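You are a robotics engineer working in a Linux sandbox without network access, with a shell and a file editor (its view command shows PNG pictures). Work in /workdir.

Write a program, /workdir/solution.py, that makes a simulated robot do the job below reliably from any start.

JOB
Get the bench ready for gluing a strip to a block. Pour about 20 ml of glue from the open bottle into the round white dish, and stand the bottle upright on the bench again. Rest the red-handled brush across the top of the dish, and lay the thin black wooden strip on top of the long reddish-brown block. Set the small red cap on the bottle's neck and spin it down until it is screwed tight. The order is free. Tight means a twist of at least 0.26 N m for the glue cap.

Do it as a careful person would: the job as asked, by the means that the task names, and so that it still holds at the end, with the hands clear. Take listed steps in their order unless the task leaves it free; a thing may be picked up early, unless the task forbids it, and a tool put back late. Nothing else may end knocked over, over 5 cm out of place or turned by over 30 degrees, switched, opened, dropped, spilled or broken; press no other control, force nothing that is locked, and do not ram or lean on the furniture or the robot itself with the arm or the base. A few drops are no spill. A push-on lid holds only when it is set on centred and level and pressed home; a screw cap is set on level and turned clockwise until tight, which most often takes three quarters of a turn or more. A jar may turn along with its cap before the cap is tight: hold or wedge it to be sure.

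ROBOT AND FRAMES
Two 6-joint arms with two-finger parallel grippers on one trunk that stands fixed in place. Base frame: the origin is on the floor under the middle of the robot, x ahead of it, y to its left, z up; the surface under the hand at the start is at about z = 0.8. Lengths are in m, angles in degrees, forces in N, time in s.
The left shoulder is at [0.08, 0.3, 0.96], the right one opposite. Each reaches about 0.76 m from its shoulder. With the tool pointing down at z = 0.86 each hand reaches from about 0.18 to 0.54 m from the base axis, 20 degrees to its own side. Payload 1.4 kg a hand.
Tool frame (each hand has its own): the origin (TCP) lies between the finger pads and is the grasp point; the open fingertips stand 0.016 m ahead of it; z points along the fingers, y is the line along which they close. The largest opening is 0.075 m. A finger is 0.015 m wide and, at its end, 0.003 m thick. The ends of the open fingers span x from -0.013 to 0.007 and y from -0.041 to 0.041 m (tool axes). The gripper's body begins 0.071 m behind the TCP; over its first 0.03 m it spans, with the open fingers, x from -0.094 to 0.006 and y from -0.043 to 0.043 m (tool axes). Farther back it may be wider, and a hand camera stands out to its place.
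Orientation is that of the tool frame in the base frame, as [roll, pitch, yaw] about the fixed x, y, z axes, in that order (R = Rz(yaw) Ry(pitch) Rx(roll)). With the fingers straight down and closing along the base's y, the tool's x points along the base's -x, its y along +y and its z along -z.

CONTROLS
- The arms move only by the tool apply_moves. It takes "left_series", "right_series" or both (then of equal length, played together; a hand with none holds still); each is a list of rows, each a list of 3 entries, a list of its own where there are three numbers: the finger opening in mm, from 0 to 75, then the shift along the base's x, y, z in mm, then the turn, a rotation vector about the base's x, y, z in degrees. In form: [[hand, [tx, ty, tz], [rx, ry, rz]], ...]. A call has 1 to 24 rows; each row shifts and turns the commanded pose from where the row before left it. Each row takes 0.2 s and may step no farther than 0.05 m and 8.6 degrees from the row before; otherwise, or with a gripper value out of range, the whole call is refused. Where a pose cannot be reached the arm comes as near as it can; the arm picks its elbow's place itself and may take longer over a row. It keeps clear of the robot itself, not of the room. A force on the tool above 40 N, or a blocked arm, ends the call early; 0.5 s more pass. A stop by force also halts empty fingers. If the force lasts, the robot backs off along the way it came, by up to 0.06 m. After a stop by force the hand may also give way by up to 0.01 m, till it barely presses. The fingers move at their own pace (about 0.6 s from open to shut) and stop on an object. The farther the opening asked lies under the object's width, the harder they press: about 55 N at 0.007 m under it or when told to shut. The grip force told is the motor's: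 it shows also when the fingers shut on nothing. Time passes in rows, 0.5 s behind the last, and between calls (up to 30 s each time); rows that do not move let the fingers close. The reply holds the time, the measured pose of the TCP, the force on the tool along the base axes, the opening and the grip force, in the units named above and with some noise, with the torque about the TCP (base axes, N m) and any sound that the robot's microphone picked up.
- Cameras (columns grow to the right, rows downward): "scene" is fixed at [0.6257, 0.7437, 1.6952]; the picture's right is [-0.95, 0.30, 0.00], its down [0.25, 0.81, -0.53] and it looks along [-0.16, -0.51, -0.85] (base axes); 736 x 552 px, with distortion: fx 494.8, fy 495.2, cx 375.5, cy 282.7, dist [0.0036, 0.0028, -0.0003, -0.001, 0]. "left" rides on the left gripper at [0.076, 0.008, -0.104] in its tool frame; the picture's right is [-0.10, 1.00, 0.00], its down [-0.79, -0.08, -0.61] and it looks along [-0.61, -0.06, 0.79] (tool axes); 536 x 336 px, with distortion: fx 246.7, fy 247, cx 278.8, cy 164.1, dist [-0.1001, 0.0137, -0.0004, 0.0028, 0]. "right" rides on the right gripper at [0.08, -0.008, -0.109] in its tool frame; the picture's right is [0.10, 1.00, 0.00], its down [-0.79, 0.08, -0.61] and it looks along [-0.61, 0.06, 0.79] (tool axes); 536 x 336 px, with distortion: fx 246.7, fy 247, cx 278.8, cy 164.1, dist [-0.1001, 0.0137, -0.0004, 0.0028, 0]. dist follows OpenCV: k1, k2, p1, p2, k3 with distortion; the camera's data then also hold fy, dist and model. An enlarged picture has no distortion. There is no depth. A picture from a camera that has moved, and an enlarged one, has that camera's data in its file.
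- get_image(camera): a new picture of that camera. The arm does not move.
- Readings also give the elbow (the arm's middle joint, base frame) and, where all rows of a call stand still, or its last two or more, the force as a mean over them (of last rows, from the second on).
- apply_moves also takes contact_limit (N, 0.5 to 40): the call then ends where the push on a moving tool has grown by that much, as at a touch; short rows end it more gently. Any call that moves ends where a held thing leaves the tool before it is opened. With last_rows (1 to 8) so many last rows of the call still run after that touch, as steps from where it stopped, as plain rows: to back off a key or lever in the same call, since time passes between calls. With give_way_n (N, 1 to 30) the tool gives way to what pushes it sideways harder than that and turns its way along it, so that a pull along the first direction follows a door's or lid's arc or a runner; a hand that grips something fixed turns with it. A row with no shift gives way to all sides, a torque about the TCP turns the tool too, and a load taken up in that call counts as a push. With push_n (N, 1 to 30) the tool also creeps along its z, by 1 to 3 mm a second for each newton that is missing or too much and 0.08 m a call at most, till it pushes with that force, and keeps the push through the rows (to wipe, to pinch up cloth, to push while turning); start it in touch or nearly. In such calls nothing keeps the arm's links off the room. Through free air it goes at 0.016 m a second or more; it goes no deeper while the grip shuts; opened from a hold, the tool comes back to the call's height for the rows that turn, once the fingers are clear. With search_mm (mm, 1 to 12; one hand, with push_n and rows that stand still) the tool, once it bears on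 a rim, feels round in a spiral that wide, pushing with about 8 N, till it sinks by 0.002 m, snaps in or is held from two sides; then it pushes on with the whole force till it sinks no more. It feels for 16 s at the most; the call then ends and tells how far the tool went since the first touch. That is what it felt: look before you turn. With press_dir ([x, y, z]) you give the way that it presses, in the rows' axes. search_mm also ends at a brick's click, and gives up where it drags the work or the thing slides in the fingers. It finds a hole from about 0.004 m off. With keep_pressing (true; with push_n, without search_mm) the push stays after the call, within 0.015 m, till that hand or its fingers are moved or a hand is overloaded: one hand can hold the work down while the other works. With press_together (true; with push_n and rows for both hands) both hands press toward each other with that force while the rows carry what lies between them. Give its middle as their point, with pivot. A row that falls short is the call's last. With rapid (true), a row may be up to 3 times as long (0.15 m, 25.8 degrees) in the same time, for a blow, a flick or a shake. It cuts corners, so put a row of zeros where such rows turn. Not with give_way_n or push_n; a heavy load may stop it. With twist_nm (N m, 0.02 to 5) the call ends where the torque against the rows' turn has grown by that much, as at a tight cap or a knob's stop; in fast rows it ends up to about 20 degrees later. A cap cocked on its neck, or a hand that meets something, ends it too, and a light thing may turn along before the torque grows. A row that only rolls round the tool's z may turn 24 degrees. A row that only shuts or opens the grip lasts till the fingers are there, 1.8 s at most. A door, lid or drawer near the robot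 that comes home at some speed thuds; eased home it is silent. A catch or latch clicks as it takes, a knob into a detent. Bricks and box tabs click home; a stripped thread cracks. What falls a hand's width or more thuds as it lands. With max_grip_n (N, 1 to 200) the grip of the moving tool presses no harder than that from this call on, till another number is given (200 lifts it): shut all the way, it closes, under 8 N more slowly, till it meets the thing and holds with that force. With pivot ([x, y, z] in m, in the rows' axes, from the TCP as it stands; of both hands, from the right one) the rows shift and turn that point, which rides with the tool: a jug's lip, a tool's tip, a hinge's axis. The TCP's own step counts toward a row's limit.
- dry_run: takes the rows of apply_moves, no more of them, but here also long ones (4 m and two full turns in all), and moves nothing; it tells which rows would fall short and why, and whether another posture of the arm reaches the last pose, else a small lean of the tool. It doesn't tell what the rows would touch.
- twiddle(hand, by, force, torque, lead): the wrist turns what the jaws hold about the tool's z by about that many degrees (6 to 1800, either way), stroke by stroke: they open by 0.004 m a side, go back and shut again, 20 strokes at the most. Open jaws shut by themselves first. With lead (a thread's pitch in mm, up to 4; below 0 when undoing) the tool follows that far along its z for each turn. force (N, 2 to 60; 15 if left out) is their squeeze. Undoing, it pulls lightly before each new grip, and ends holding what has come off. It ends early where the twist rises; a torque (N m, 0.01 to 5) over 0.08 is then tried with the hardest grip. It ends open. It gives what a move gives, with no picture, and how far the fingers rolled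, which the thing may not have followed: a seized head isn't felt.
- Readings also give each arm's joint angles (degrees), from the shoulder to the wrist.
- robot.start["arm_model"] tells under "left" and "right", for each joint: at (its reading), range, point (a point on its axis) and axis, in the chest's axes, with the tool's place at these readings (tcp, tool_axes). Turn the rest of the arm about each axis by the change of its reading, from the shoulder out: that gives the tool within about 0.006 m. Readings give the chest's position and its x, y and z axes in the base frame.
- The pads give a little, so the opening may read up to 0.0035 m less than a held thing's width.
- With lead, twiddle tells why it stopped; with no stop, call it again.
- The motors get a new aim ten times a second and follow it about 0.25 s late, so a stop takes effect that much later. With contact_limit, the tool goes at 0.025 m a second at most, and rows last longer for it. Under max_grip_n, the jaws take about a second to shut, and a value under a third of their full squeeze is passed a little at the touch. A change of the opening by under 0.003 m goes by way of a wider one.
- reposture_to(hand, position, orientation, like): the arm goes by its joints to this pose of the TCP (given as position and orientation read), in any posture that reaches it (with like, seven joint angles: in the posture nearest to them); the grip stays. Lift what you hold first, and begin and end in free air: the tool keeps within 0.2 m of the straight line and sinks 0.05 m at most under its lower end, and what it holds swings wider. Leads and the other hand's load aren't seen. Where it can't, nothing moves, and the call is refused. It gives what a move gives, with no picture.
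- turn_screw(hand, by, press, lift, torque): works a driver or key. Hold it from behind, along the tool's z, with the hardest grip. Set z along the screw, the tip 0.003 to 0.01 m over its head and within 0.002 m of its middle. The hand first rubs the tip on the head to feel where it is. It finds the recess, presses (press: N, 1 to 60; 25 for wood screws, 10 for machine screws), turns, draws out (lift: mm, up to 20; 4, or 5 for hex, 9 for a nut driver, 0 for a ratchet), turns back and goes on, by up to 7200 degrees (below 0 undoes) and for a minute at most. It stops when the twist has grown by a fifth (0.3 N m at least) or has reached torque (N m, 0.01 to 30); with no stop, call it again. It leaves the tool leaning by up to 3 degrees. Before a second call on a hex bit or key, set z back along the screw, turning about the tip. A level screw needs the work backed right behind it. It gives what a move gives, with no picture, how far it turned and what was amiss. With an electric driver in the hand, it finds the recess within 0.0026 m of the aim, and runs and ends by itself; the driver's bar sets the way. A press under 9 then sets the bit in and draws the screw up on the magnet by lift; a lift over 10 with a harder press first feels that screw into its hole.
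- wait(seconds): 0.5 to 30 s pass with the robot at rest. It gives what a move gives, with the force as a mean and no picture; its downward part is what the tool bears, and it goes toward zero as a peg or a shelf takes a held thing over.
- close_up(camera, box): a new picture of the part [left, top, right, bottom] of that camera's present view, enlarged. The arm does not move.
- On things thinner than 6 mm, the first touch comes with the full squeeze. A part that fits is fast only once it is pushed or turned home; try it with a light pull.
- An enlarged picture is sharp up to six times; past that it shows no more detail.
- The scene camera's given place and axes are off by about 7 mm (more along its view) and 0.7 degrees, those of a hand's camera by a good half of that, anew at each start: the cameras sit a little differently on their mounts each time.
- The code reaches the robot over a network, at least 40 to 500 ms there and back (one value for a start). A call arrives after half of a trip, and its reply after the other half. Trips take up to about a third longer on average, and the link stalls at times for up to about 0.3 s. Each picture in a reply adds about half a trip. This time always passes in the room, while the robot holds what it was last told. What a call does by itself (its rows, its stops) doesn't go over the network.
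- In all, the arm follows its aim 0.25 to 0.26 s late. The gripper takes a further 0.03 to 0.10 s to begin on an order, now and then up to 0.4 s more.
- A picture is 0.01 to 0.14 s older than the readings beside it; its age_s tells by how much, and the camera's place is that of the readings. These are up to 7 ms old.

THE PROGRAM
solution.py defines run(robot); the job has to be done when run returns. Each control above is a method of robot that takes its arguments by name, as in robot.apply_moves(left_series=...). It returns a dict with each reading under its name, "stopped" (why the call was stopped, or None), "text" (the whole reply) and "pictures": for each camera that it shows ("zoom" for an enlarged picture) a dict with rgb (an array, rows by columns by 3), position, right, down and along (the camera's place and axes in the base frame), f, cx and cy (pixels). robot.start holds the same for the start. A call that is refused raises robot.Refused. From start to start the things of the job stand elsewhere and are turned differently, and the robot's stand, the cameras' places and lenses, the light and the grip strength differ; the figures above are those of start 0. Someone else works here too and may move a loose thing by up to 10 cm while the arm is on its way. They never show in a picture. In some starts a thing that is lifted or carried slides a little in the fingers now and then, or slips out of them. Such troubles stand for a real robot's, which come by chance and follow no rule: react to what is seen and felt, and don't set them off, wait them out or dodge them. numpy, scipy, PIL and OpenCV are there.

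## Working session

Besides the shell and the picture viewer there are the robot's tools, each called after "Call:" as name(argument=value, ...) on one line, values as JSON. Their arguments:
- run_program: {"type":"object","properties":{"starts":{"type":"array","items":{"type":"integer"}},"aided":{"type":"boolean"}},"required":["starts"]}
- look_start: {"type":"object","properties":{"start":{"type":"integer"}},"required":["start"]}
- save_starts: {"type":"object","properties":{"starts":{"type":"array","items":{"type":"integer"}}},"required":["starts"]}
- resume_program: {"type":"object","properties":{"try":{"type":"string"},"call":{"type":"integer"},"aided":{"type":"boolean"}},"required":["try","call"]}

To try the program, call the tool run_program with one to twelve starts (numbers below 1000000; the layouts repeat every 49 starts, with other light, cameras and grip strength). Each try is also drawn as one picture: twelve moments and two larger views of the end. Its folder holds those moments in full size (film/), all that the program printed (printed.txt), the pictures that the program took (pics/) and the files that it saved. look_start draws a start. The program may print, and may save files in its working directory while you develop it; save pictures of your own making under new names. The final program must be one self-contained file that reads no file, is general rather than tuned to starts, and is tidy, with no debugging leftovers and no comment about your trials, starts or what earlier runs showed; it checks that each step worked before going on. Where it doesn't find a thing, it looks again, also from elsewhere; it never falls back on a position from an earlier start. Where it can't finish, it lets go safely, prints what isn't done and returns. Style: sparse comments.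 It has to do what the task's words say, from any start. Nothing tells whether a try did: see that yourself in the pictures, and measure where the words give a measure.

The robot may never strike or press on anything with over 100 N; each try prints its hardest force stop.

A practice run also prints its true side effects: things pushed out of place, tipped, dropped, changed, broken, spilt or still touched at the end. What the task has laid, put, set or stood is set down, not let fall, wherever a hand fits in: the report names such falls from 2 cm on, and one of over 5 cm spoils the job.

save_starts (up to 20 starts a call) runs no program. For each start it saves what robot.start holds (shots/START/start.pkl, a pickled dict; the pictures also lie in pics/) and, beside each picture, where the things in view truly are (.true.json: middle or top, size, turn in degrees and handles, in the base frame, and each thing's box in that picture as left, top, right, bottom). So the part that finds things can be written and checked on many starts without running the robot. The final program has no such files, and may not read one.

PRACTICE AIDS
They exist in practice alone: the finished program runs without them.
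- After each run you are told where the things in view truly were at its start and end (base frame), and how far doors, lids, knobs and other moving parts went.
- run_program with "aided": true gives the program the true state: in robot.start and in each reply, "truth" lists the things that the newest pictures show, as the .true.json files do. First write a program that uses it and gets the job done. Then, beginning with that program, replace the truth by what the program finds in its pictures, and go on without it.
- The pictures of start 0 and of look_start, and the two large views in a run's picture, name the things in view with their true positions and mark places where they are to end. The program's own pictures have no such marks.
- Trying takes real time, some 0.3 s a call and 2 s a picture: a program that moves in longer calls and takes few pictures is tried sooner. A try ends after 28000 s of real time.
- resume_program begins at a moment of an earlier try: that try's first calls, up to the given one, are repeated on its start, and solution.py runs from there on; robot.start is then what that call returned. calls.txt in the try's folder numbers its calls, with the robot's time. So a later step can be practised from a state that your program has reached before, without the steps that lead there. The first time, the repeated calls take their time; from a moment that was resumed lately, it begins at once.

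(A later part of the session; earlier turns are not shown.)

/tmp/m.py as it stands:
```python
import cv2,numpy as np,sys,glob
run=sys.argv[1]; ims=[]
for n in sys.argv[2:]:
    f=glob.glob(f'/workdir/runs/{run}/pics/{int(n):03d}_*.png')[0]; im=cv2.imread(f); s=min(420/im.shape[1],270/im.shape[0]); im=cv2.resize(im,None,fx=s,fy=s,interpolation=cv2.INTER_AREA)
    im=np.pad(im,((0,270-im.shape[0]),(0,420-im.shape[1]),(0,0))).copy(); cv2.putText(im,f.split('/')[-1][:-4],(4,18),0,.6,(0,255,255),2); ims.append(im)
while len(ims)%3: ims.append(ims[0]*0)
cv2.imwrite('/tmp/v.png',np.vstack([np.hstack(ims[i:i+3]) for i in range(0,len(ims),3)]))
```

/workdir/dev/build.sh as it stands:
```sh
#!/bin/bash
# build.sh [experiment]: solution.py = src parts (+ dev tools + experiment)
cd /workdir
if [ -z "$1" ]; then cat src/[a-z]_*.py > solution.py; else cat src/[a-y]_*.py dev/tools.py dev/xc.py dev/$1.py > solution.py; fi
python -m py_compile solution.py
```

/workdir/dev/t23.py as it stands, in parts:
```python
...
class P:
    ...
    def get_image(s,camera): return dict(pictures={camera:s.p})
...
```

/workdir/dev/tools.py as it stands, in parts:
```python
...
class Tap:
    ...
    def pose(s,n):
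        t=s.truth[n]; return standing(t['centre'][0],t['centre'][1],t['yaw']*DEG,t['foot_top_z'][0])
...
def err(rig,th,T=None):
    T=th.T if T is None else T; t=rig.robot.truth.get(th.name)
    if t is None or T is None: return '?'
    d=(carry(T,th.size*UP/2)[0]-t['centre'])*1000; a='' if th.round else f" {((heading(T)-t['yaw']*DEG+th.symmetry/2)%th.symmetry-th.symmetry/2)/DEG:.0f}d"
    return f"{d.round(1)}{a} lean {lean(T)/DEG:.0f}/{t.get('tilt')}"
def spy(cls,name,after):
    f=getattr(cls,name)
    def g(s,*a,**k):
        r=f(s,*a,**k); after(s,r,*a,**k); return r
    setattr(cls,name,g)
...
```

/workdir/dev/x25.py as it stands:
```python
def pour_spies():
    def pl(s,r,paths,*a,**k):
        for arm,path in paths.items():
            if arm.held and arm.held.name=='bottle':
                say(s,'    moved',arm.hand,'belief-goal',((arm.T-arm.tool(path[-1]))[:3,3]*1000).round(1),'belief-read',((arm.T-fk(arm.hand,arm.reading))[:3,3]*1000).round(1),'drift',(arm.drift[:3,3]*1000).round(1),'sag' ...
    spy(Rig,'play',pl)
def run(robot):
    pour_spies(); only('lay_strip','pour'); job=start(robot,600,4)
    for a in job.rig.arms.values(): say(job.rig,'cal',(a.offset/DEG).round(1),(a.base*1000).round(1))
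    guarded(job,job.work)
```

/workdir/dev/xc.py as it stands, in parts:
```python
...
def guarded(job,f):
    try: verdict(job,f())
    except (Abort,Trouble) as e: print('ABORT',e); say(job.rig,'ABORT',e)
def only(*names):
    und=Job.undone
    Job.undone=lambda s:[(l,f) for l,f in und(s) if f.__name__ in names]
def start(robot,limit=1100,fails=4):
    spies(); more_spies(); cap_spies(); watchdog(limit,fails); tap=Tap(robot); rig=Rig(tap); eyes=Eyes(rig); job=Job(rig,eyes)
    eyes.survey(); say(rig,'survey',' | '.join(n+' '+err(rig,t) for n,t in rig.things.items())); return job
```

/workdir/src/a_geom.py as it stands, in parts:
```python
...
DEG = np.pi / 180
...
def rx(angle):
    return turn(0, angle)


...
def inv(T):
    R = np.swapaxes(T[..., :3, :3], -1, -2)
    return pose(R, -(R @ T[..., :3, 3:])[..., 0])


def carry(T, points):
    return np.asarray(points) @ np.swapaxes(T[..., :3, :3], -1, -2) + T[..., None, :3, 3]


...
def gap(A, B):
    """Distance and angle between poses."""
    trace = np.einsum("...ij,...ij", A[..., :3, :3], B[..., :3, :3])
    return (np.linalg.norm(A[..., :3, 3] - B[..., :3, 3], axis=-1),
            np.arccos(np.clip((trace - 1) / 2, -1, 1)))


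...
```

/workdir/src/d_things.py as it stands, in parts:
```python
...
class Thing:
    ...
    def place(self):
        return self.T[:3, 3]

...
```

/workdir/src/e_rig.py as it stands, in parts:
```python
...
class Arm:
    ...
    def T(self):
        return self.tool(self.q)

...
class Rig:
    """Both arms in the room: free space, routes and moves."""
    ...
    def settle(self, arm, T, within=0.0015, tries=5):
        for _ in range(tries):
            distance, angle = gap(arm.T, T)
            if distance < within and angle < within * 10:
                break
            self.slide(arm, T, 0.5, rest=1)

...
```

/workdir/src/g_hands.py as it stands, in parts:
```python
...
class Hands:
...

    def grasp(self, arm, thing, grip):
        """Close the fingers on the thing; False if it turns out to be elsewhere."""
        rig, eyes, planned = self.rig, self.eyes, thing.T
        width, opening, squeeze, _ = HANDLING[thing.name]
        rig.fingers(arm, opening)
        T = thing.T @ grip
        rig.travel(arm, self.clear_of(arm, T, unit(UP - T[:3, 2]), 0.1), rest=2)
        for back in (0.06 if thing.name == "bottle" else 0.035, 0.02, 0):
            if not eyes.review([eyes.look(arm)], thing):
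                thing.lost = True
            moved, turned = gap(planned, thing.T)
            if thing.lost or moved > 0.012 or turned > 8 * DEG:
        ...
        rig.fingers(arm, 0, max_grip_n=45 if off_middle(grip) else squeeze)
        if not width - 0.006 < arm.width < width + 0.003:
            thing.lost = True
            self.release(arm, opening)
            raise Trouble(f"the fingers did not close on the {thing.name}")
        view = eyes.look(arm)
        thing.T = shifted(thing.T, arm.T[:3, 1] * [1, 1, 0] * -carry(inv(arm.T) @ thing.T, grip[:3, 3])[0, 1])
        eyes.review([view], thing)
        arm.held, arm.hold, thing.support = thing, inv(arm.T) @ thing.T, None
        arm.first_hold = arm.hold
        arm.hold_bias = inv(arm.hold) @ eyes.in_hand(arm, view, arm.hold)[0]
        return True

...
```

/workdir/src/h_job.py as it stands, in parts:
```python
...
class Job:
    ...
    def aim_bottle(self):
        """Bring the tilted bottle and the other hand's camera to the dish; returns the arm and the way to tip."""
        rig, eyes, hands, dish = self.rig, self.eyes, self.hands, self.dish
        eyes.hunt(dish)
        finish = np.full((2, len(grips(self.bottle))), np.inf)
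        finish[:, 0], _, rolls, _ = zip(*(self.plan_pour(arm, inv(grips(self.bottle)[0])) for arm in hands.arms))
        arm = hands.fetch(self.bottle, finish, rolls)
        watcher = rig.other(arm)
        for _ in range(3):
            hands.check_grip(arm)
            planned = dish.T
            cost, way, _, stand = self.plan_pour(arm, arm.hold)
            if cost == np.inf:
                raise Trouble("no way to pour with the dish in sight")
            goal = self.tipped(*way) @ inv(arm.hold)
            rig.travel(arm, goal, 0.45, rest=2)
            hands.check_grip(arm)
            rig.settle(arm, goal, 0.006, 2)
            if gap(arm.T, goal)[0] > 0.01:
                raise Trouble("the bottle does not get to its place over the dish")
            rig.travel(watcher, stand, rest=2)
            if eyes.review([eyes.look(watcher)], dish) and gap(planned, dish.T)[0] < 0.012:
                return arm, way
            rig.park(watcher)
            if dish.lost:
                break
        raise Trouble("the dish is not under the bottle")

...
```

Call:
run_program(starts=[30051,30052,30053,30054,30055,30056,30057,30058,30059,30060,30061,30062])

```text
start 30051: the program ran to its end; ended at 906 s after 629 calls; force stops 0; side effects: ebony strip on the floor; ebony strip was dropped, not set down; picture: runs/084_start30051/film.png
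truly, at the start (base frame, m): glue bottle middle [0.62, 0.094, 0.857], turned 140.0 degrees; glue dish middle [0.659, -0.062, 0.817], turned 142.0 degrees; cork-faced assembly bench top [0.59, 0.02, 0.8], turned -180.0 degrees; glue brush middle [0.497, 0.488, 0.808], turned -46.0 degrees; ebony strip middle [0.299, 0.015, 0.803], turned 91.0 degrees; mahogany block middle [0.437, -0.052, 0.809], turned -149.0 degrees; glue cap middle [0.47, 0.29, 0.812], turned -180.0 degrees; felt buffing block middle [0.64, 0.31, 0.815], turned -180.0 degrees
truly, at the end (base frame, m): glue bottle middle [0.35, 0.033, 0.857], turned 101.0 degrees; glue dish middle [0.659, -0.062, 0.817], turned 142.0 degrees; cork-faced assembly bench top [0.59, 0.02, 0.8], turned -180.0 degrees; glue brush middle [0.663, -0.061, 0.842], turned -144.0 degrees; mahogany block middle [0.437, -0.052, 0.809], turned -149.0 degrees; glue cap middle [0.35, 0.033, 0.906], turned -164.0 degrees
lay_strip failed: the fingers did not close on the strip
hunt failed: the strip is not to be seen
lay_strip failed: the strip is not to be seen
lay_strip failed: the strip is not to be seen
lay_strip failed: the strip is not to be seen
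lay_strip failed: the strip is not to be seen
lay_strip failed: the strip is not to be seen
pour failed: the bottle does not get to its place over the dish
NOT DONE: the strip is not on the block

start 30052: the program ran to its end; ended at 421 s after 271 calls; force stops 0; side effects: none; picture: runs/084_start30052/film.png
truly, at the start (base frame, m): glue bottle middle [0.522, 0.16, 0.857], turned -144.0 degrees; glue dish middle [0.445, 0.014, 0.817], turned -167.0 degrees; cork-faced assembly bench top [0.54, 0.07, 0.8], turned -180.0 degrees; glue brush middle [0.533, 0.447, 0.808], turned 20.0 degrees; ebony strip middle [0.335, 0.208, 0.803], turned 37.0 degrees; mahogany block middle [0.326, -0.141, 0.809], turned 173.0 degrees; glue cap middle [0.42, 0.28, 0.812], turned -180.0 degrees; felt buffing block middle [0.59, 0.3, 0.815], turned -180.0 degrees
truly, at the end (base frame, m): glue bottle middle [0.335, 0.102, 0.857], turned -163.0 degrees; glue dish middle [0.445, 0.014, 0.817], turned -167.0 degrees; cork-faced assembly bench top [0.54, 0.07, 0.8], turned -180.0 degrees; glue brush middle [0.449, 0.014, 0.842], turned 8.0 degrees; ebony strip middle [0.323, -0.142, 0.821], turned -7.0 degrees; mahogany block middle [0.326, -0.141, 0.809], turned 173.0 degrees; glue cap middle [0.335, 0.102, 0.906], turned -146.0 degrees; felt buffing block middle [0.59, 0.3, 0.815], turned -180.0 degrees

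start 30053: the program ran to its end; ended at 522 s after 282 calls; force stops 0; side effects: none; picture: runs/084_start30053/film.png
truly, at the start (base frame, m): glue bottle middle [0.487, 0.241, 0.857], turned 129.0 degrees; glue dish middle [0.508, 0.126, 0.817], turned 146.0 degrees; cork-faced assembly bench top [0.59, 0.12, 0.8], turned -180.0 degrees; glue brush middle [0.576, 0.475, 0.808], turned 10.0 degrees; ebony strip middle [0.376, 0.266, 0.803], turned 22.0 degrees; mahogany block middle [0.443, -0.134, 0.809], turned 94.0 degrees; glue cap middle [0.47, 0.373, 0.812], turned -180.0 degrees; felt buffing block middle [0.64, 0.393, 0.815], turned -180.0 degrees
truly, at the end (base frame, m): glue bottle middle [0.352, 0.098, 0.857], turned 86.0 degrees; glue dish middle [0.508, 0.126, 0.817], turned 146.0 degrees; cork-faced assembly bench top [0.59, 0.12, 0.8], turned -180.0 degrees; glue brush middle [0.512, 0.12, 0.842], turned -64.0 degrees; ebony strip middle [0.445, -0.135, 0.821], turned -86.0 degrees; mahogany block middle [0.443, -0.134, 0.809], turned 94.0 degrees; glue cap middle [0.352, 0.098, 0.906], turned -172.0 degrees

start 30054: the program ran to its end; ended at 503 s after 297 calls; force stops 0; side effects: none; picture: runs/084_start30054/film.png
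truly, at the start (base frame, m): glue bottle middle [0.582, 0.107, 0.857], turned 148.0 degrees; glue dish middle [0.601, -0.206, 0.817], turned 160.0 degrees; cork-faced assembly bench top [0.59, 0.02, 0.8], turned -180.0 degrees; glue brush middle [0.33, 0.331, 0.808], turned 65.0 degrees; ebony strip middle [0.447, 0.005, 0.803], turned -78.0 degrees; mahogany block middle [0.407, -0.298, 0.809], turned -116.0 degrees; glue cap middle [0.47, 0.17, 0.812], turned -180.0 degrees; felt buffing block middle [0.64, 0.19, 0.815], turned -180.0 degrees
truly, at the end (base frame, m): glue bottle middle [0.456, -0.039, 0.857], turned 147.0 degrees; glue dish middle [0.601, -0.206, 0.817], turned 160.0 degrees; cork-faced assembly bench top [0.59, 0.02, 0.8], turned -180.0 degrees; glue brush middle [0.606, -0.207, 0.842], turned -32.0 degrees; ebony strip middle [0.406, -0.3, 0.821], turned -117.0 degrees; mahogany block middle [0.407, -0.298, 0.809], turned -117.0 degrees; glue cap middle [0.456, -0.039, 0.905], turned -133.0 degrees

start 30055: the program ran to its end; ended at 415 s after 246 calls; force stops 0; side effects: none; picture: runs/084_start30055/film.png
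truly, at the start (base frame, m): glue bottle middle [0.422, -0.118, 0.857], turned 2.0 degrees; glue dish middle [0.637, -0.188, 0.817], turned 68.0 degrees; cork-faced assembly bench top [0.59, 0.07, 0.8], turned -180.0 degrees; glue brush middle [0.529, 0.21, 0.808], turned -146.0 degrees; ebony strip middle [0.476, -0.203, 0.803], turned 43.0 degrees; mahogany block middle [0.433, -0.406, 0.809], turned -15.0 degrees; glue cap middle [0.47, -0.024, 0.812], turned -180.0 degrees; felt buffing block middle [0.64, -0.004, 0.815], turned -180.0 degrees
truly, at the end (base frame, m): glue bottle middle [0.416, -0.145, 0.857], turned 21.0 degrees; glue dish middle [0.637, -0.188, 0.817], turned 68.0 degrees; cork-faced assembly bench top [0.59, 0.07, 0.8], turned -180.0 degrees; glue brush middle [0.64, -0.193, 0.842], turned 142.0 degrees; ebony strip middle [0.431, -0.405, 0.821], turned -15.0 degrees; mahogany block middle [0.433, -0.406, 0.809], turned -15.0 degrees; glue cap middle [0.416, -0.145, 0.906], turned -116.0 degrees

start 30056: the program ran to its end; ended at 525 s after 283 calls; force stops 0; side effects: none; picture: runs/084_start30056/film.png
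truly, at the start (base frame, m): glue bottle middle [0.513, 0.048, 0.857], turned 164.0 degrees; glue dish middle [0.497, -0.16, 0.817], turned -149.0 degrees; cork-faced assembly bench top [0.59, 0.07, 0.8], turned -180.0 degrees; glue brush middle [0.514, 0.306, 0.808], turned 64.0 degrees; ebony strip middle [0.436, -0.03, 0.803], turned -62.0 degrees; mahogany block middle [0.471, -0.376, 0.809], turned 83.0 degrees; glue cap middle [0.47, 0.115, 0.812], turned -180.0 degrees; felt buffing block middle [0.64, 0.135, 0.815], turned -180.0 degrees
truly, at the end (base frame, m): glue bottle middle [0.348, -0.145, 0.857], turned 170.0 degrees; glue dish middle [0.497, -0.16, 0.817], turned -149.0 degrees; cork-faced assembly bench top [0.59, 0.07, 0.8], turned -180.0 degrees; glue brush middle [0.509, -0.17, 0.842], turned -31.0 degrees; ebony strip middle [0.471, -0.378, 0.821], turned -97.0 degrees; mahogany block middle [0.471, -0.376, 0.809], turned 83.0 degrees; glue cap middle [0.348, -0.145, 0.905], turned -155.0 degrees

start 30057: the program ran to its end; ended at 582 s after 311 calls; force stops 0; side effects: none; picture: runs/084_start30057/film.png
truly, at the start (base frame, m): glue bottle middle [0.495, -0.035, 0.857], turned -43.0 degrees; glue dish middle [0.524, -0.356, 0.817], turned -117.0 degrees; cork-faced assembly bench top [0.54, 0.07, 0.8], turned -180.0 degrees; glue brush middle [0.382, 0.166, 0.808], turned 123.0 degrees; ebony strip middle [0.307, -0.182, 0.803], turned -56.0 degrees; mahogany block middle [0.346, -0.391, 0.809], turned -1.0 degrees; glue cap middle [0.42, 0.046, 0.812], turned -180.0 degrees; felt buffing block middle [0.59, 0.066, 0.815], turned -180.0 degrees
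truly, at the end (base frame, m): glue bottle middle [0.335, -0.173, 0.857], turned -54.0 degrees; glue dish middle [0.524, -0.356, 0.817], turned -117.0 degrees; cork-faced assembly bench top [0.54, 0.07, 0.8], turned -180.0 degrees; glue brush middle [0.524, -0.352, 0.842], turned 56.0 degrees; ebony strip middle [0.343, -0.39, 0.821], turned 178.0 degrees; mahogany block middle [0.346, -0.391, 0.809], turned -1.0 degrees; glue cap middle [0.335, -0.173, 0.906], turned -63.0 degrees
pour failed: the bottle has slipped out
rest_brush failed: a move was stopped: stopped in row 6 (right hand): the held thing left the tool; the commanded pose is now the measured one

start 30058: the program ran to its end; ended at 391 s after 245 calls; force stops 0; side effects: none; picture: runs/084_start30058/film.png
truly, at the start (base frame, m): glue bottle middle [0.408, -0.104, 0.857], turned -107.0 degrees; glue dish middle [0.577, -0.318, 0.817], turned 116.0 degrees; cork-faced assembly bench top [0.59, 0.07, 0.8], turned -180.0 degrees; glue brush middle [0.373, 0.192, 0.808], turned 35.0 degrees; ebony strip middle [0.359, -0.2, 0.803], turned 36.0 degrees; mahogany block middle [0.327, -0.376, 0.809], turned 102.0 degrees; glue cap middle [0.47, 0.03, 0.812], turned -180.0 degrees; felt buffing block middle [0.64, 0.05, 0.815], turned -180.0 degrees
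truly, at the end (base frame, m): glue bottle middle [0.45, -0.146, 0.857], turned -98.0 degrees; glue dish middle [0.577, -0.318, 0.817], turned 116.0 degrees; cork-faced assembly bench top [0.59, 0.07, 0.8], turned -180.0 degrees; glue brush middle [0.579, -0.322, 0.842], turned -73.0 degrees; ebony strip middle [0.326, -0.373, 0.821], turned -78.0 degrees; mahogany block middle [0.327, -0.376, 0.809], turned 102.0 degrees; glue cap middle [0.45, -0.146, 0.906], turned -126.0 degrees

start 30059: the program ran to its end; ended at 489 s after 250 calls; force stops 0; side effects: none; picture: runs/084_start30059/film.png
truly, at the start (base frame, m): glue bottle middle [0.416, -0.138, 0.857], turned -106.0 degrees; glue dish middle [0.671, -0.28, 0.817], turned 147.0 degrees; cork-faced assembly bench top [0.59, 0.02, 0.8], turned -180.0 degrees; glue brush middle [0.461, 0.181, 0.808], turned 25.0 degrees; ebony strip middle [0.523, -0.281, 0.803], turned -3.0 degrees; mahogany block middle [0.528, -0.438, 0.809], turned -136.0 degrees; glue cap middle [0.47, -0.078, 0.812], turned -180.0 degrees; felt buffing block middle [0.64, -0.058, 0.815], turned -180.0 degrees
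truly, at the end (base frame, m): glue bottle middle [0.414, -0.182, 0.857], turned -97.0 degrees; glue dish middle [0.671, -0.28, 0.817], turned 147.0 degrees; cork-faced assembly bench top [0.59, 0.02, 0.8], turned -180.0 degrees; glue brush middle [0.676, -0.281, 0.842], turned -24.0 degrees; ebony strip middle [0.528, -0.44, 0.821], turned 45.0 degrees; mahogany block middle [0.528, -0.438, 0.809], turned -135.0 degrees; glue cap middle [0.414, -0.182, 0.906], turned -117.0 degrees

start 30060: the program ran to its end; ended at 402 s after 262 calls; force stops 0; side effects: none; picture: runs/084_start30060/film.png
truly, at the start (base frame, m): glue bottle middle [0.57, -0.059, 0.857], turned -171.0 degrees; glue dish middle [0.409, -0.203, 0.817], turned 97.0 degrees; cork-faced assembly bench top [0.59, 0.07, 0.8], turned -180.0 degrees; glue brush middle [0.432, 0.258, 0.808], turned -176.0 degrees; ebony strip middle [0.446, -0.01, 0.803], turned 102.0 degrees; mahogany block middle [0.471, -0.379, 0.809], turned -114.0 degrees; glue cap middle [0.47, 0.071, 0.812], turned -180.0 degrees; felt buffing block middle [0.64, 0.091, 0.815], turned -180.0 degrees
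truly, at the end (base frame, m): glue bottle middle [0.347, -0.004, 0.857], turned -139.0 degrees; glue dish middle [0.409, -0.203, 0.817], turned 97.0 degrees; cork-faced assembly bench top [0.59, 0.07, 0.8], turned -180.0 degrees; glue brush middle [0.409, -0.206, 0.842], turned 134.0 degrees; ebony strip middle [0.471, -0.379, 0.821], turned 66.0 degrees; mahogany block middle [0.471, -0.379, 0.809], turned -113.0 degrees; glue cap middle [0.347, -0.004, 0.906], turned -111.0 degrees

start 30061: the program ran to its end; ended at 669 s after 321 calls; force stops 0; side effects: none; picture: runs/084_start30061/film.png
truly, at the start (base frame, m): glue bottle middle [0.594, 0.061, 0.857], turned -112.0 degrees; glue dish middle [0.689, -0.095, 0.817], turned 146.0 degrees; cork-faced assembly bench top [0.64, 0.07, 0.8], turned -180.0 degrees; glue brush middle [0.611, 0.266, 0.808], turned -62.0 degrees; ebony strip middle [0.453, -0.037, 0.803], turned -131.0 degrees; mahogany block middle [0.424, -0.287, 0.809], turned 33.0 degrees; glue cap middle [0.52, 0.064, 0.812], turned -180.0 degrees; felt buffing block middle [0.69, 0.084, 0.815], turned -180.0 degrees
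truly, at the end (base frame, m): glue bottle middle [0.472, -0.078, 0.857], turned -102.0 degrees; glue dish middle [0.689, -0.095, 0.817], turned 146.0 degrees; cork-faced assembly bench top [0.64, 0.07, 0.8], turned -180.0 degrees; glue brush middle [0.688, -0.096, 0.842], turned -160.0 degrees; ebony strip middle [0.425, -0.287, 0.821], turned -147.0 degrees; mahogany block middle [0.424, -0.287, 0.809], turned 33.0 degrees; glue cap middle [0.472, -0.078, 0.906], turned -126.0 degrees

start 30062: the program ran to its end; ended at 537 s after 320 calls; force stops 0; side effects: none; picture: runs/084_start30062/film.png
truly, at the start (base frame, m): glue bottle middle [0.397, -0.082, 0.857], turned 159.0 degrees; glue dish middle [0.568, -0.214, 0.817], turned -39.0 degrees; cork-faced assembly bench top [0.59, 0.02, 0.8], turned -180.0 degrees; glue brush middle [0.412, 0.335, 0.808], turned -70.0 degrees; ebony strip middle [0.486, -0.078, 0.803], turned -73.0 degrees; mahogany block middle [0.382, -0.262, 0.809], turned -93.0 degrees; glue cap middle [0.412, 0.12, 0.812], turned -180.0 degrees; felt buffing block middle [0.582, 0.14, 0.815], turned -180.0 degrees
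truly, at the end (base frame, m): glue bottle middle [0.419, -0.005, 0.857], turned 180.0 degrees; glue dish middle [0.568, -0.213, 0.817], turned -40.0 degrees; cork-faced assembly bench top [0.59, 0.02, 0.8], turned -180.0 degrees; glue brush middle [0.574, -0.211, 0.842], turned 160.0 degrees; ebony strip middle [0.383, -0.264, 0.821], turned -94.0 degrees; mahogany block middle [0.382, -0.262, 0.809], turned -94.0 degrees; glue cap middle [0.419, -0.005, 0.906], turned -128.0 degrees
```

```bash
cd /workdir; ls runs/084_start30051/pics | grep png | head -40 | tr '\n' ' '; sed -n 19,36p runs/084_start30051/calls.txt | tr '\n' ';'; python /tmp/m.py 084_start30051 $(ls runs/084_start30051/pics | grep png | awk -F_ '$1+0>22{print $1+0}' | head -6); ls -d runs/*_start14 runs/*_start63 runs/*_start112 runs/*_start161 runs/*_start210 2>/dev/null
```

```text
000_left.png 000_right.png 000_scene.png 002_zoom.png 003_zoom.png 004_zoom.png 005_zoom.png 006_zoom.png 009_left.png 010_right.png 012_left.png 013_right.png 016_left.png 017_right.png 019_left.png 020_right.png 023_left.png 024_right.png 029_right.png 032_right.png 034_right.png 040_right.png 041_zoom.png 046_zoom.png 047_zoom.png 048_zoom.png 049_zoom.png 050_zoom.png 051_zoom.png 054_right.png 055_zoom.png 056_scene.png 060_left.png 061_zoom.png 062_scene.png 064_left.png 065_scene.png 067_left.png 068_scene.png 070_left.png 19 23.0 s apply_moves;20 23.1 s get_image;21 23.2 s get_image;22 39.1 s apply_moves;23 40.3 s apply_moves;24 43.3 s apply_moves;25 43.4 s get_image;26 45.7 s apply_moves;27 45.8 s get_image;28 47.7 s apply_moves;29 47.8 s get_image;30 49.5 s apply_moves;31 52.1 s apply_moves;32 53.3 s apply_moves;33 55.3 s apply_moves;34 55.4 s get_image;35 55.8 s close_up;36 56.7 s reposture_to;runs/014_start14
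runs/019_start14
runs/021_start14
runs/041_start14
runs/043_start63
runs/058_start161
runs/070_start210
```

View /tmp/v.png

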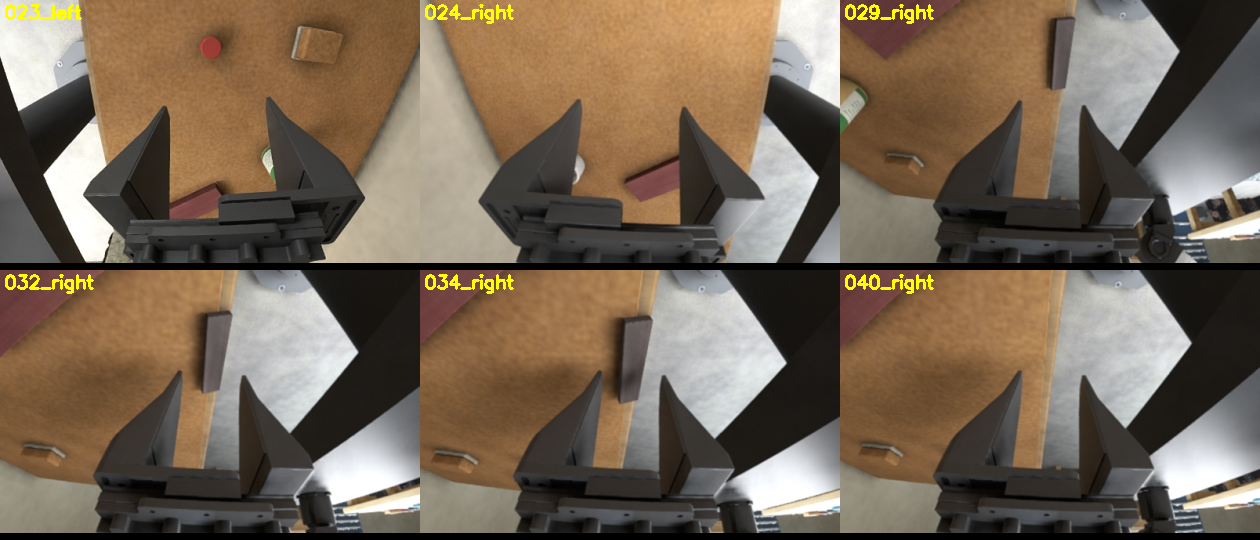

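```bash
cd /workdir; cat > dev/x24.py <<'EOF'
def run(robot):
    tap=Tap(robot); r=robot.start
    print({k:v for k,v in r.items() if k in('right_position','right_orientation','right_gripper_width')})
    r=tap.get_image(camera='right'); print(tap.truth.get('strip'))
    for w in (38,32,28,24,20,16):
        r=tap.apply_moves(right_series=[[w,[0,0,0],[0,0,0]]]*2,max_grip_n=30); r=tap.get_image(camera='right'); print(w,r['right_gripper_width'],r['right_position'],[t for t in r['truth'] if 'strip' in t['name']])
EOF
bash dev/build.sh x24; for r in 041_start14 043_start63 058_start161 070_start210; do grep -h "strip" runs/$r/log.txt | grep -v survey | head -3 | cut -c1-150; done
```

```text
[20 25s] hunted strip [ 4.7 -1.9  0.5] -1d lean 0/22
[20 25s] BEGIN lay_strip
[20 25s] hunted strip [ 4.7 -1.9  0.5] -1d lean 0/22
[199 340s]   confirm strip 0.74 0.96 bare 0.12 [ 4.9 -2.   0.5] -1d lean 0/22 was [ 4.7 -2.   0.5] -1d lean 0/22
[19 26s] BEGIN lay_strip
[27 48s]   confirm strip 0.43 1.02 bare 0.02 [ 2.  -1.7  0.5] 2d lean 0/22 was [ 1.7 -1.3  0.5] 2d lean 0/22
[31 53s]   hold strip 0.53 change [ 0.2  0.2 -1. ] [-0.  1.  0.] belief [ 3.5 -1.4  1.5] -1d lean 0/19 w 0.0196
[19 22s] BEGIN lay_strip
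[31 51s]   confirm strip 0.47 1.02 bare 0.04 [ 3.2 -1.5 -0.5] -1d lean 0/23 was [ 2.5 -0.2 -0.5] -0d lean 0/23
[31 51s]   hold strip 0.51 change [ 0.1 -0.   0. ] [-0. -0.  0.] belief [ 3.2 -1.5 -0.5] -1d lean 0/23 w 0.02
```

Call:
resume_program(try="084_start30051", call=30, aided=true)

```text
start 30051: the program crashed; ended at 51 s after 3 calls; force stops 0; side effects: none; picture: runs/085_start30051/film.png
truly, at the start (base frame, m): glue bottle middle [0.62, 0.094, 0.857], turned 140.0 degrees; glue dish middle [0.659, -0.062, 0.817], turned 142.0 degrees; cork-faced assembly bench top [0.59, 0.02, 0.8], turned -180.0 degrees; glue brush middle [0.497, 0.488, 0.808], turned -46.0 degrees; ebony strip middle [0.299, 0.015, 0.803], turned 91.0 degrees; mahogany block middle [0.437, -0.052, 0.809], turned -149.0 degrees; glue cap middle [0.47, 0.29, 0.812], turned -180.0 degrees; felt buffing block middle [0.64, 0.31, 0.815], turned -180.0 degrees
truly, at the end (base frame, m): glue bottle middle [0.62, 0.094, 0.857], turned 140.0 degrees; glue dish middle [0.659, -0.062, 0.817], turned 142.0 degrees; cork-faced assembly bench top [0.59, 0.02, 0.8], turned -180.0 degrees; glue brush middle [0.497, 0.488, 0.808], turned -46.0 degrees; ebony strip middle [0.299, 0.015, 0.803], turned 91.0 degrees; mahogany block middle [0.437, -0.052, 0.809], turned -149.0 degrees; glue cap middle [0.47, 0.29, 0.812], turned -180.0 degrees
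{'right_position': [0.2963, 0.0158, 0.821], 'right_orientation': [179.4, 15.6, -90.2], 'right_gripper_width': 0.0437}
{'name': 'ebony strip', 'centre': [0.299, 0.015, 0.803], 'size': [0.089, 0.02, 0.007], 'yaw': 91.0, 'tilt': 22, 'foot_top_z': [0.796, 0.811]}
Traceback (most recent call last):
  File "solution.py", line 2287, in run
    r=tap.apply_moves(right_series=[[w,[0,0,0],[0,0,0]]]*2,max_grip_n=30); r=tap.get_image(camera='right'); print(w,r['right_gripper_width'],r['right_position'],[t for t in r['truth'] if 'strip' in t['name']])
                                                                                                                    ~^^^^^^^^^^^^^^^^^^^^^^^
KeyError: 'right_gripper_width'
```

```bash
cd /workdir; python - <<'EOF'
def sub(f,a,b):
    s=open(f).read(); assert s.count(a)==1,(f,a,s.count(a)); open(f,'w').write(s.replace(a,b))
sub('src/g_hands.py','''    def grasp(self, arm, thing, grip):
        """Close the fingers on the thing; False if it turns out to be elsewhere."""
        rig, eyes, planned = self.rig, self.eyes, thing.T
''','''    def overhang(self, thing):
        """For a strip along the bench's front edge, a roll that lets the outer finger reach lower and touch first."""
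        inward = thing.T[0, 1]
        if thing.name != "strip" or thing.place[0] > self.rig.low[0] + 0.012 or abs(inward) < 0.85 or thing.support:
            return np.eye(4)
        return pose(rx(np.sign(inward) * 14 * DEG), [0, np.sign(inward) * 0.002, -0.0022])

    def grasp(self, arm, thing, grip):
        """Close the fingers on the thing; False if it turns out to be elsewhere."""
        rig, eyes, planned, roll = self.rig, self.eyes, thing.T, self.overhang(thing)
        grip = roll @ grip
''')
sub('src/g_hands.py','thing, inv(arm.T) @ thing.T, None','thing, inv(arm.T) @ thing.T @ roll, None')
sub('src/h_job.py','''            rig.settle(arm, goal, 0.006, 2)
            if gap(arm.T, goal)[0] > 0.01:''','''            rig.settle(arm, goal, 0.007, 4)
            if gap(arm.T, goal)[0] > 0.012:''')
EOF
cat > dev/x27.py <<'EOF'
def run(robot):
    fing=Rig.fingers
    def f(s,arm,opening,**k):
        if opening==0:
            print('low',s.low[0].round(3),'tips',(carry(arm.T,np.array([[0,-.01,.016],[0,.01,.016]]))*1000).round(1).tolist(),s.robot.truth['strip']['centre'],s.robot.truth['strip']['tilt'])
        fing(s,arm,opening,**k)
    Rig.fingers=f
    spy(Hands,'lift',lambda s,r,arm: print('lifted',arm.width,err(s.rig,arm.held)))
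    only('lay_strip'); job=start(robot,300,2); guarded(job,job.work)
EOF
bash dev/build.sh x27
```

```text
(no output)
```

Call:
run_program(starts=[30051,40047,40096,40145,40194,40243], aided=true)

```text
start 30051: the program ran to its end; ended at 77 s after 51 calls; force stops 0; side effects: none; picture: runs/086_start30051/film.png
truly, at the start (base frame, m): glue bottle middle [0.62, 0.094, 0.857], turned 140.0 degrees; glue dish middle [0.659, -0.062, 0.817], turned 142.0 degrees; cork-faced assembly bench top [0.59, 0.02, 0.8], turned -180.0 degrees; glue brush middle [0.497, 0.488, 0.808], turned -46.0 degrees; ebony strip middle [0.299, 0.015, 0.803], turned 91.0 degrees; mahogany block middle [0.437, -0.052, 0.809], turned -149.0 degrees; glue cap middle [0.47, 0.29, 0.812], turned -180.0 degrees; felt buffing block middle [0.64, 0.31, 0.815], turned -180.0 degrees
truly, at the end (base frame, m): glue bottle middle [0.62, 0.094, 0.857], turned 140.0 degrees; glue dish middle [0.659, -0.062, 0.817], turned 142.0 degrees; cork-faced assembly bench top [0.59, 0.02, 0.8], turned -180.0 degrees; glue brush middle [0.497, 0.488, 0.808], turned -46.0 degrees; ebony strip middle [0.439, -0.052, 0.821], turned 31.0 degrees; mahogany block middle [0.437, -0.052, 0.809], turned -149.0 degrees; glue cap middle [0.47, 0.29, 0.812], turned -180.0 degrees
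low 0.305 tips [[311.2, 16.0, 801.9], [291.8, 15.4, 797.0]] [0.299, 0.015, 0.803] 22
lifted 0.0197 [ 2.9  0.1 -2.5] -0d lean 14/22
lacks [] poured 0.0 cpu 16 wall 70

start 40047: the program ran to its end; ended at 81 s after 47 calls; force stops 0; side effects: none; picture: runs/086_start40047/film.png
truly, at the start (base frame, m): glue bottle middle [0.62, 0.094, 0.857], turned 140.0 degrees; glue dish middle [0.659, -0.062, 0.817], turned 142.0 degrees; cork-faced assembly bench top [0.59, 0.02, 0.8], turned -180.0 degrees; glue brush middle [0.497, 0.488, 0.808], turned -46.0 degrees; ebony strip middle [0.299, 0.015, 0.803], turned 91.0 degrees; mahogany block middle [0.437, -0.052, 0.809], turned -149.0 degrees; glue cap middle [0.47, 0.29, 0.812], turned -180.0 degrees; felt buffing block middle [0.64, 0.31, 0.815], turned -180.0 degrees
truly, at the end (base frame, m): glue bottle middle [0.62, 0.094, 0.857], turned 140.0 degrees; glue dish middle [0.659, -0.062, 0.817], turned 142.0 degrees; cork-faced assembly bench top [0.59, 0.02, 0.8], turned -180.0 degrees; glue brush middle [0.497, 0.488, 0.808], turned -46.0 degrees; ebony strip middle [0.433, -0.053, 0.821], turned 31.0 degrees; mahogany block middle [0.437, -0.052, 0.809], turned -149.0 degrees; glue cap middle [0.47, 0.29, 0.812], turned -180.0 degrees
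low 0.305 tips [[311.7, 15.6, 802.9], [292.3, 15.2, 798.0]] [0.299, 0.015, 0.803] 22
lifted 0.0192 [ 3.6  1.7 -3.5] -1d lean 14/19
lacks [] poured 0.0 cpu 15 wall 73

start 40096: the program ran to its end; ended at 86 s after 53 calls; force stops 0; side effects: none; picture: runs/086_start40096/film.png
truly, at the start (base frame, m): glue bottle middle [0.62, 0.094, 0.857], turned 140.0 degrees; glue dish middle [0.659, -0.062, 0.817], turned 142.0 degrees; cork-faced assembly bench top [0.59, 0.02, 0.8], turned -180.0 degrees; glue brush middle [0.497, 0.488, 0.808], turned -46.0 degrees; ebony strip middle [0.299, 0.015, 0.803], turned 91.0 degrees; mahogany block middle [0.437, -0.052, 0.809], turned -149.0 degrees; glue cap middle [0.47, 0.29, 0.812], turned -180.0 degrees; felt buffing block middle [0.64, 0.31, 0.815], turned -180.0 degrees
truly, at the end (base frame, m): glue bottle middle [0.62, 0.094, 0.857], turned 140.0 degrees; glue dish middle [0.659, -0.062, 0.817], turned 142.0 degrees; cork-faced assembly bench top [0.59, 0.02, 0.8], turned -180.0 degrees; glue brush middle [0.497, 0.488, 0.808], turned -46.0 degrees; ebony strip middle [0.438, -0.052, 0.821], turned 31.0 degrees; mahogany block middle [0.437, -0.052, 0.809], turned -149.0 degrees; glue cap middle [0.47, 0.29, 0.812], turned -180.0 degrees
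low 0.305 tips [[310.5, 16.1, 802.5], [291.1, 15.7, 797.7]] [0.299, 0.015, 0.803] 22
lifted 0.0196 [ 2.5 -0.1 -2.6] -1d lean 14/22
lacks [] poured 0.0 cpu 17 wall 81

start 40145: the program ran to its end; ended at 86 s after 50 calls; force stops 0; side effects: none; picture: runs/086_start40145/film.png
truly, at the start (base frame, m): glue bottle middle [0.62, 0.094, 0.857], turned 140.0 degrees; glue dish middle [0.659, -0.062, 0.817], turned 142.0 degrees; cork-faced assembly bench top [0.59, 0.02, 0.8], turned -180.0 degrees; glue brush middle [0.497, 0.488, 0.808], turned -46.0 degrees; ebony strip middle [0.299, 0.015, 0.803], turned 91.0 degrees; mahogany block middle [0.437, -0.052, 0.809], turned -149.0 degrees; glue cap middle [0.47, 0.29, 0.812], turned -180.0 degrees; felt buffing block middle [0.64, 0.31, 0.815], turned -180.0 degrees
truly, at the end (base frame, m): glue bottle middle [0.62, 0.094, 0.857], turned 140.0 degrees; glue dish middle [0.659, -0.062, 0.817], turned 142.0 degrees; cork-faced assembly bench top [0.59, 0.02, 0.8], turned -180.0 degrees; glue brush middle [0.497, 0.488, 0.808], turned -46.0 degrees; ebony strip middle [0.44, -0.05, 0.821], turned 32.0 degrees; mahogany block middle [0.437, -0.052, 0.809], turned -149.0 degrees; glue cap middle [0.47, 0.29, 0.812], turned -180.0 degrees
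low 0.305 tips [[311.4, 17.5, 803.5], [292.0, 17.3, 798.7]] [0.299, 0.015, 0.803] 22
lifted 0.0192 [ 3.3 -0.3 -1.5] -1d lean 14/21
lacks [] poured 0.0 cpu 17 wall 76

start 40194: the program ran to its end; ended at 76 s after 56 calls; force stops 0; side effects: none; picture: runs/086_start40194/film.png
truly, at the start (base frame, m): glue bottle middle [0.62, 0.094, 0.857], turned 140.0 degrees; glue dish middle [0.659, -0.062, 0.817], turned 142.0 degrees; cork-faced assembly bench top [0.59, 0.02, 0.8], turned -180.0 degrees; glue brush middle [0.497, 0.488, 0.808], turned -46.0 degrees; ebony strip middle [0.299, 0.015, 0.803], turned 91.0 degrees; mahogany block middle [0.437, -0.052, 0.809], turned -149.0 degrees; glue cap middle [0.47, 0.29, 0.812], turned -180.0 degrees; felt buffing block middle [0.64, 0.31, 0.815], turned -180.0 degrees
truly, at the end (base frame, m): glue bottle middle [0.62, 0.094, 0.857], turned 140.0 degrees; glue dish middle [0.659, -0.062, 0.817], turned 142.0 degrees; cork-faced assembly bench top [0.59, 0.02, 0.8], turned -180.0 degrees; glue brush middle [0.497, 0.488, 0.808], turned -46.0 degrees; ebony strip middle [0.436, -0.053, 0.821], turned 31.0 degrees; mahogany block middle [0.437, -0.052, 0.809], turned -149.0 degrees; glue cap middle [0.47, 0.29, 0.812], turned -180.0 degrees
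low 0.305 tips [[310.2, 16.3, 802.6], [290.8, 16.1, 797.8]] [0.299, 0.015, 0.803] 22
lifted 0.0196 [ 3.  -0.2 -2.9] -0d lean 14/22
lacks [] poured 0.0 cpu 17 wall 74

start 40243: the program ran to its end; ended at 92 s after 48 calls; force stops 0; side effects: none; picture: runs/086_start40243/film.png
truly, at the start (base frame, m): glue bottle middle [0.62, 0.094, 0.857], turned 140.0 degrees; glue dish middle [0.659, -0.062, 0.817], turned 142.0 degrees; cork-faced assembly bench top [0.59, 0.02, 0.8], turned -180.0 degrees; glue brush middle [0.497, 0.488, 0.808], turned -46.0 degrees; ebony strip middle [0.299, 0.015, 0.803], turned 91.0 degrees; mahogany block middle [0.437, -0.052, 0.809], turned -149.0 degrees; glue cap middle [0.47, 0.29, 0.812], turned -180.0 degrees; felt buffing block middle [0.64, 0.31, 0.815], turned -180.0 degrees
truly, at the end (base frame, m): glue bottle middle [0.62, 0.094, 0.857], turned 140.0 degrees; glue dish middle [0.659, -0.062, 0.817], turned 142.0 degrees; cork-faced assembly bench top [0.59, 0.02, 0.8], turned -180.0 degrees; glue brush middle [0.497, 0.488, 0.808], turned -46.0 degrees; ebony strip middle [0.435, -0.054, 0.821], turned 30.0 degrees; mahogany block middle [0.437, -0.052, 0.809], turned -149.0 degrees; glue cap middle [0.47, 0.29, 0.812], turned -180.0 degrees
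low 0.305 tips [[310.6, 15.8, 803.1], [291.2, 15.6, 798.2]] [0.299, 0.015, 0.803] 22
lifted 0.0194 [ 2.5 -1.1 -2.4] 1d lean 14/17
lacks [] poured 0.0 cpu 15 wall 79
```

```bash
cd /workdir; sed -i "s/only('lay_strip','pour')/only('pour')/" dev/x25.py; bash dev/build.sh x25; grep -n "reposture_to" runs/084_start30051/calls.txt | tr '\n' ';'
```

```text
36:36 56.7 s reposture_to;38:38 62.1 s reposture_to;125:125 173.1 s reposture_to;127:127 178.1 s reposture_to;164:164 225.6 s reposture_to;166:166 230.6 s reposture_to;203:203 278.1 s reposture_to;205:205 283.1 s reposture_to;242:242 330.2 s reposture_to;244:244 335.2 s reposture_to;281:281 382.9 s reposture_to;283:283 387.9 s reposture_to;304:304 421.8 s reposture_to;317:317 446.4 s reposture_to;622:622 900.4 s reposture_to;624:624 905.2 s reposture_to;
```

Call:
run_program(starts=[30051,40047,40096], aided=true)

```text
start 30051: the program ran to its end; ended at 139 s after 104 calls; force stops 0; side effects: none; picture: runs/087_start30051/film.png
truly, at the start (base frame, m): glue bottle middle [0.62, 0.094, 0.857], turned 140.0 degrees; glue dish middle [0.659, -0.062, 0.817], turned 142.0 degrees; cork-faced assembly bench top [0.59, 0.02, 0.8], turned -180.0 degrees; glue brush middle [0.497, 0.488, 0.808], turned -46.0 degrees; ebony strip middle [0.299, 0.015, 0.803], turned 91.0 degrees; mahogany block middle [0.437, -0.052, 0.809], turned -149.0 degrees; glue cap middle [0.47, 0.29, 0.812], turned -180.0 degrees; felt buffing block middle [0.64, 0.31, 0.815], turned -180.0 degrees
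truly, at the end (base frame, m): glue bottle middle [0.456, 0.1, 0.857], turned 120.0 degrees; glue dish middle [0.659, -0.062, 0.817], turned 142.0 degrees; cork-faced assembly bench top [0.59, 0.02, 0.8], turned -180.0 degrees; glue brush middle [0.497, 0.488, 0.808], turned -46.0 degrees; ebony strip middle [0.299, 0.015, 0.803], turned 91.0 degrees; mahogany block middle [0.437, -0.052, 0.809], turned -149.0 degrees; glue cap middle [0.47, 0.29, 0.812], turned -180.0 degrees
lacks [] poured 20.5 cpu 22 wall 311

start 40047: the program ran to its end; ended at 151 s after 96 calls; force stops 0; side effects: none; picture: runs/087_start40047/film.png
truly, at the start (base frame, m): glue bottle middle [0.62, 0.094, 0.857], turned 140.0 degrees; glue dish middle [0.659, -0.062, 0.817], turned 142.0 degrees; cork-faced assembly bench top [0.59, 0.02, 0.8], turned -180.0 degrees; glue brush middle [0.497, 0.488, 0.808], turned -46.0 degrees; ebony strip middle [0.299, 0.015, 0.803], turned 91.0 degrees; mahogany block middle [0.437, -0.052, 0.809], turned -149.0 degrees; glue cap middle [0.47, 0.29, 0.812], turned -180.0 degrees; felt buffing block middle [0.64, 0.31, 0.815], turned -180.0 degrees
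truly, at the end (base frame, m): glue bottle middle [0.456, 0.102, 0.857], turned 120.0 degrees; glue dish middle [0.659, -0.062, 0.817], turned 142.0 degrees; cork-faced assembly bench top [0.59, 0.02, 0.8], turned -180.0 degrees; glue brush middle [0.497, 0.488, 0.808], turned -46.0 degrees; ebony strip middle [0.299, 0.015, 0.803], turned 91.0 degrees; mahogany block middle [0.437, -0.052, 0.809], turned -149.0 degrees; glue cap middle [0.47, 0.29, 0.812], turned -180.0 degrees
lacks [] poured 19.4 cpu 20 wall 363

start 40096: the program ran to its end; ended at 166 s after 108 calls; force stops 0; side effects: none; picture: runs/087_start40096/film.png
truly, at the start (base frame, m): glue bottle middle [0.62, 0.094, 0.857], turned 140.0 degrees; glue dish middle [0.659, -0.062, 0.817], turned 142.0 degrees; cork-faced assembly bench top [0.59, 0.02, 0.8], turned -180.0 degrees; glue brush middle [0.497, 0.488, 0.808], turned -46.0 degrees; ebony strip middle [0.299, 0.015, 0.803], turned 91.0 degrees; mahogany block middle [0.437, -0.052, 0.809], turned -149.0 degrees; glue cap middle [0.47, 0.29, 0.812], turned -180.0 degrees; felt buffing block middle [0.64, 0.31, 0.815], turned -180.0 degrees
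truly, at the end (base frame, m): glue bottle middle [0.453, 0.1, 0.857], turned 120.0 degrees; glue dish middle [0.659, -0.062, 0.817], turned 142.0 degrees; cork-faced assembly bench top [0.59, 0.02, 0.8], turned -180.0 degrees; glue brush middle [0.497, 0.488, 0.808], turned -46.0 degrees; ebony strip middle [0.299, 0.015, 0.803], turned 91.0 degrees; mahogany block middle [0.437, -0.052, 0.809], turned -149.0 degrees; glue cap middle [0.47, 0.29, 0.812], turned -180.0 degrees
lacks [] poured 21.0 cpu 23 wall 355
```

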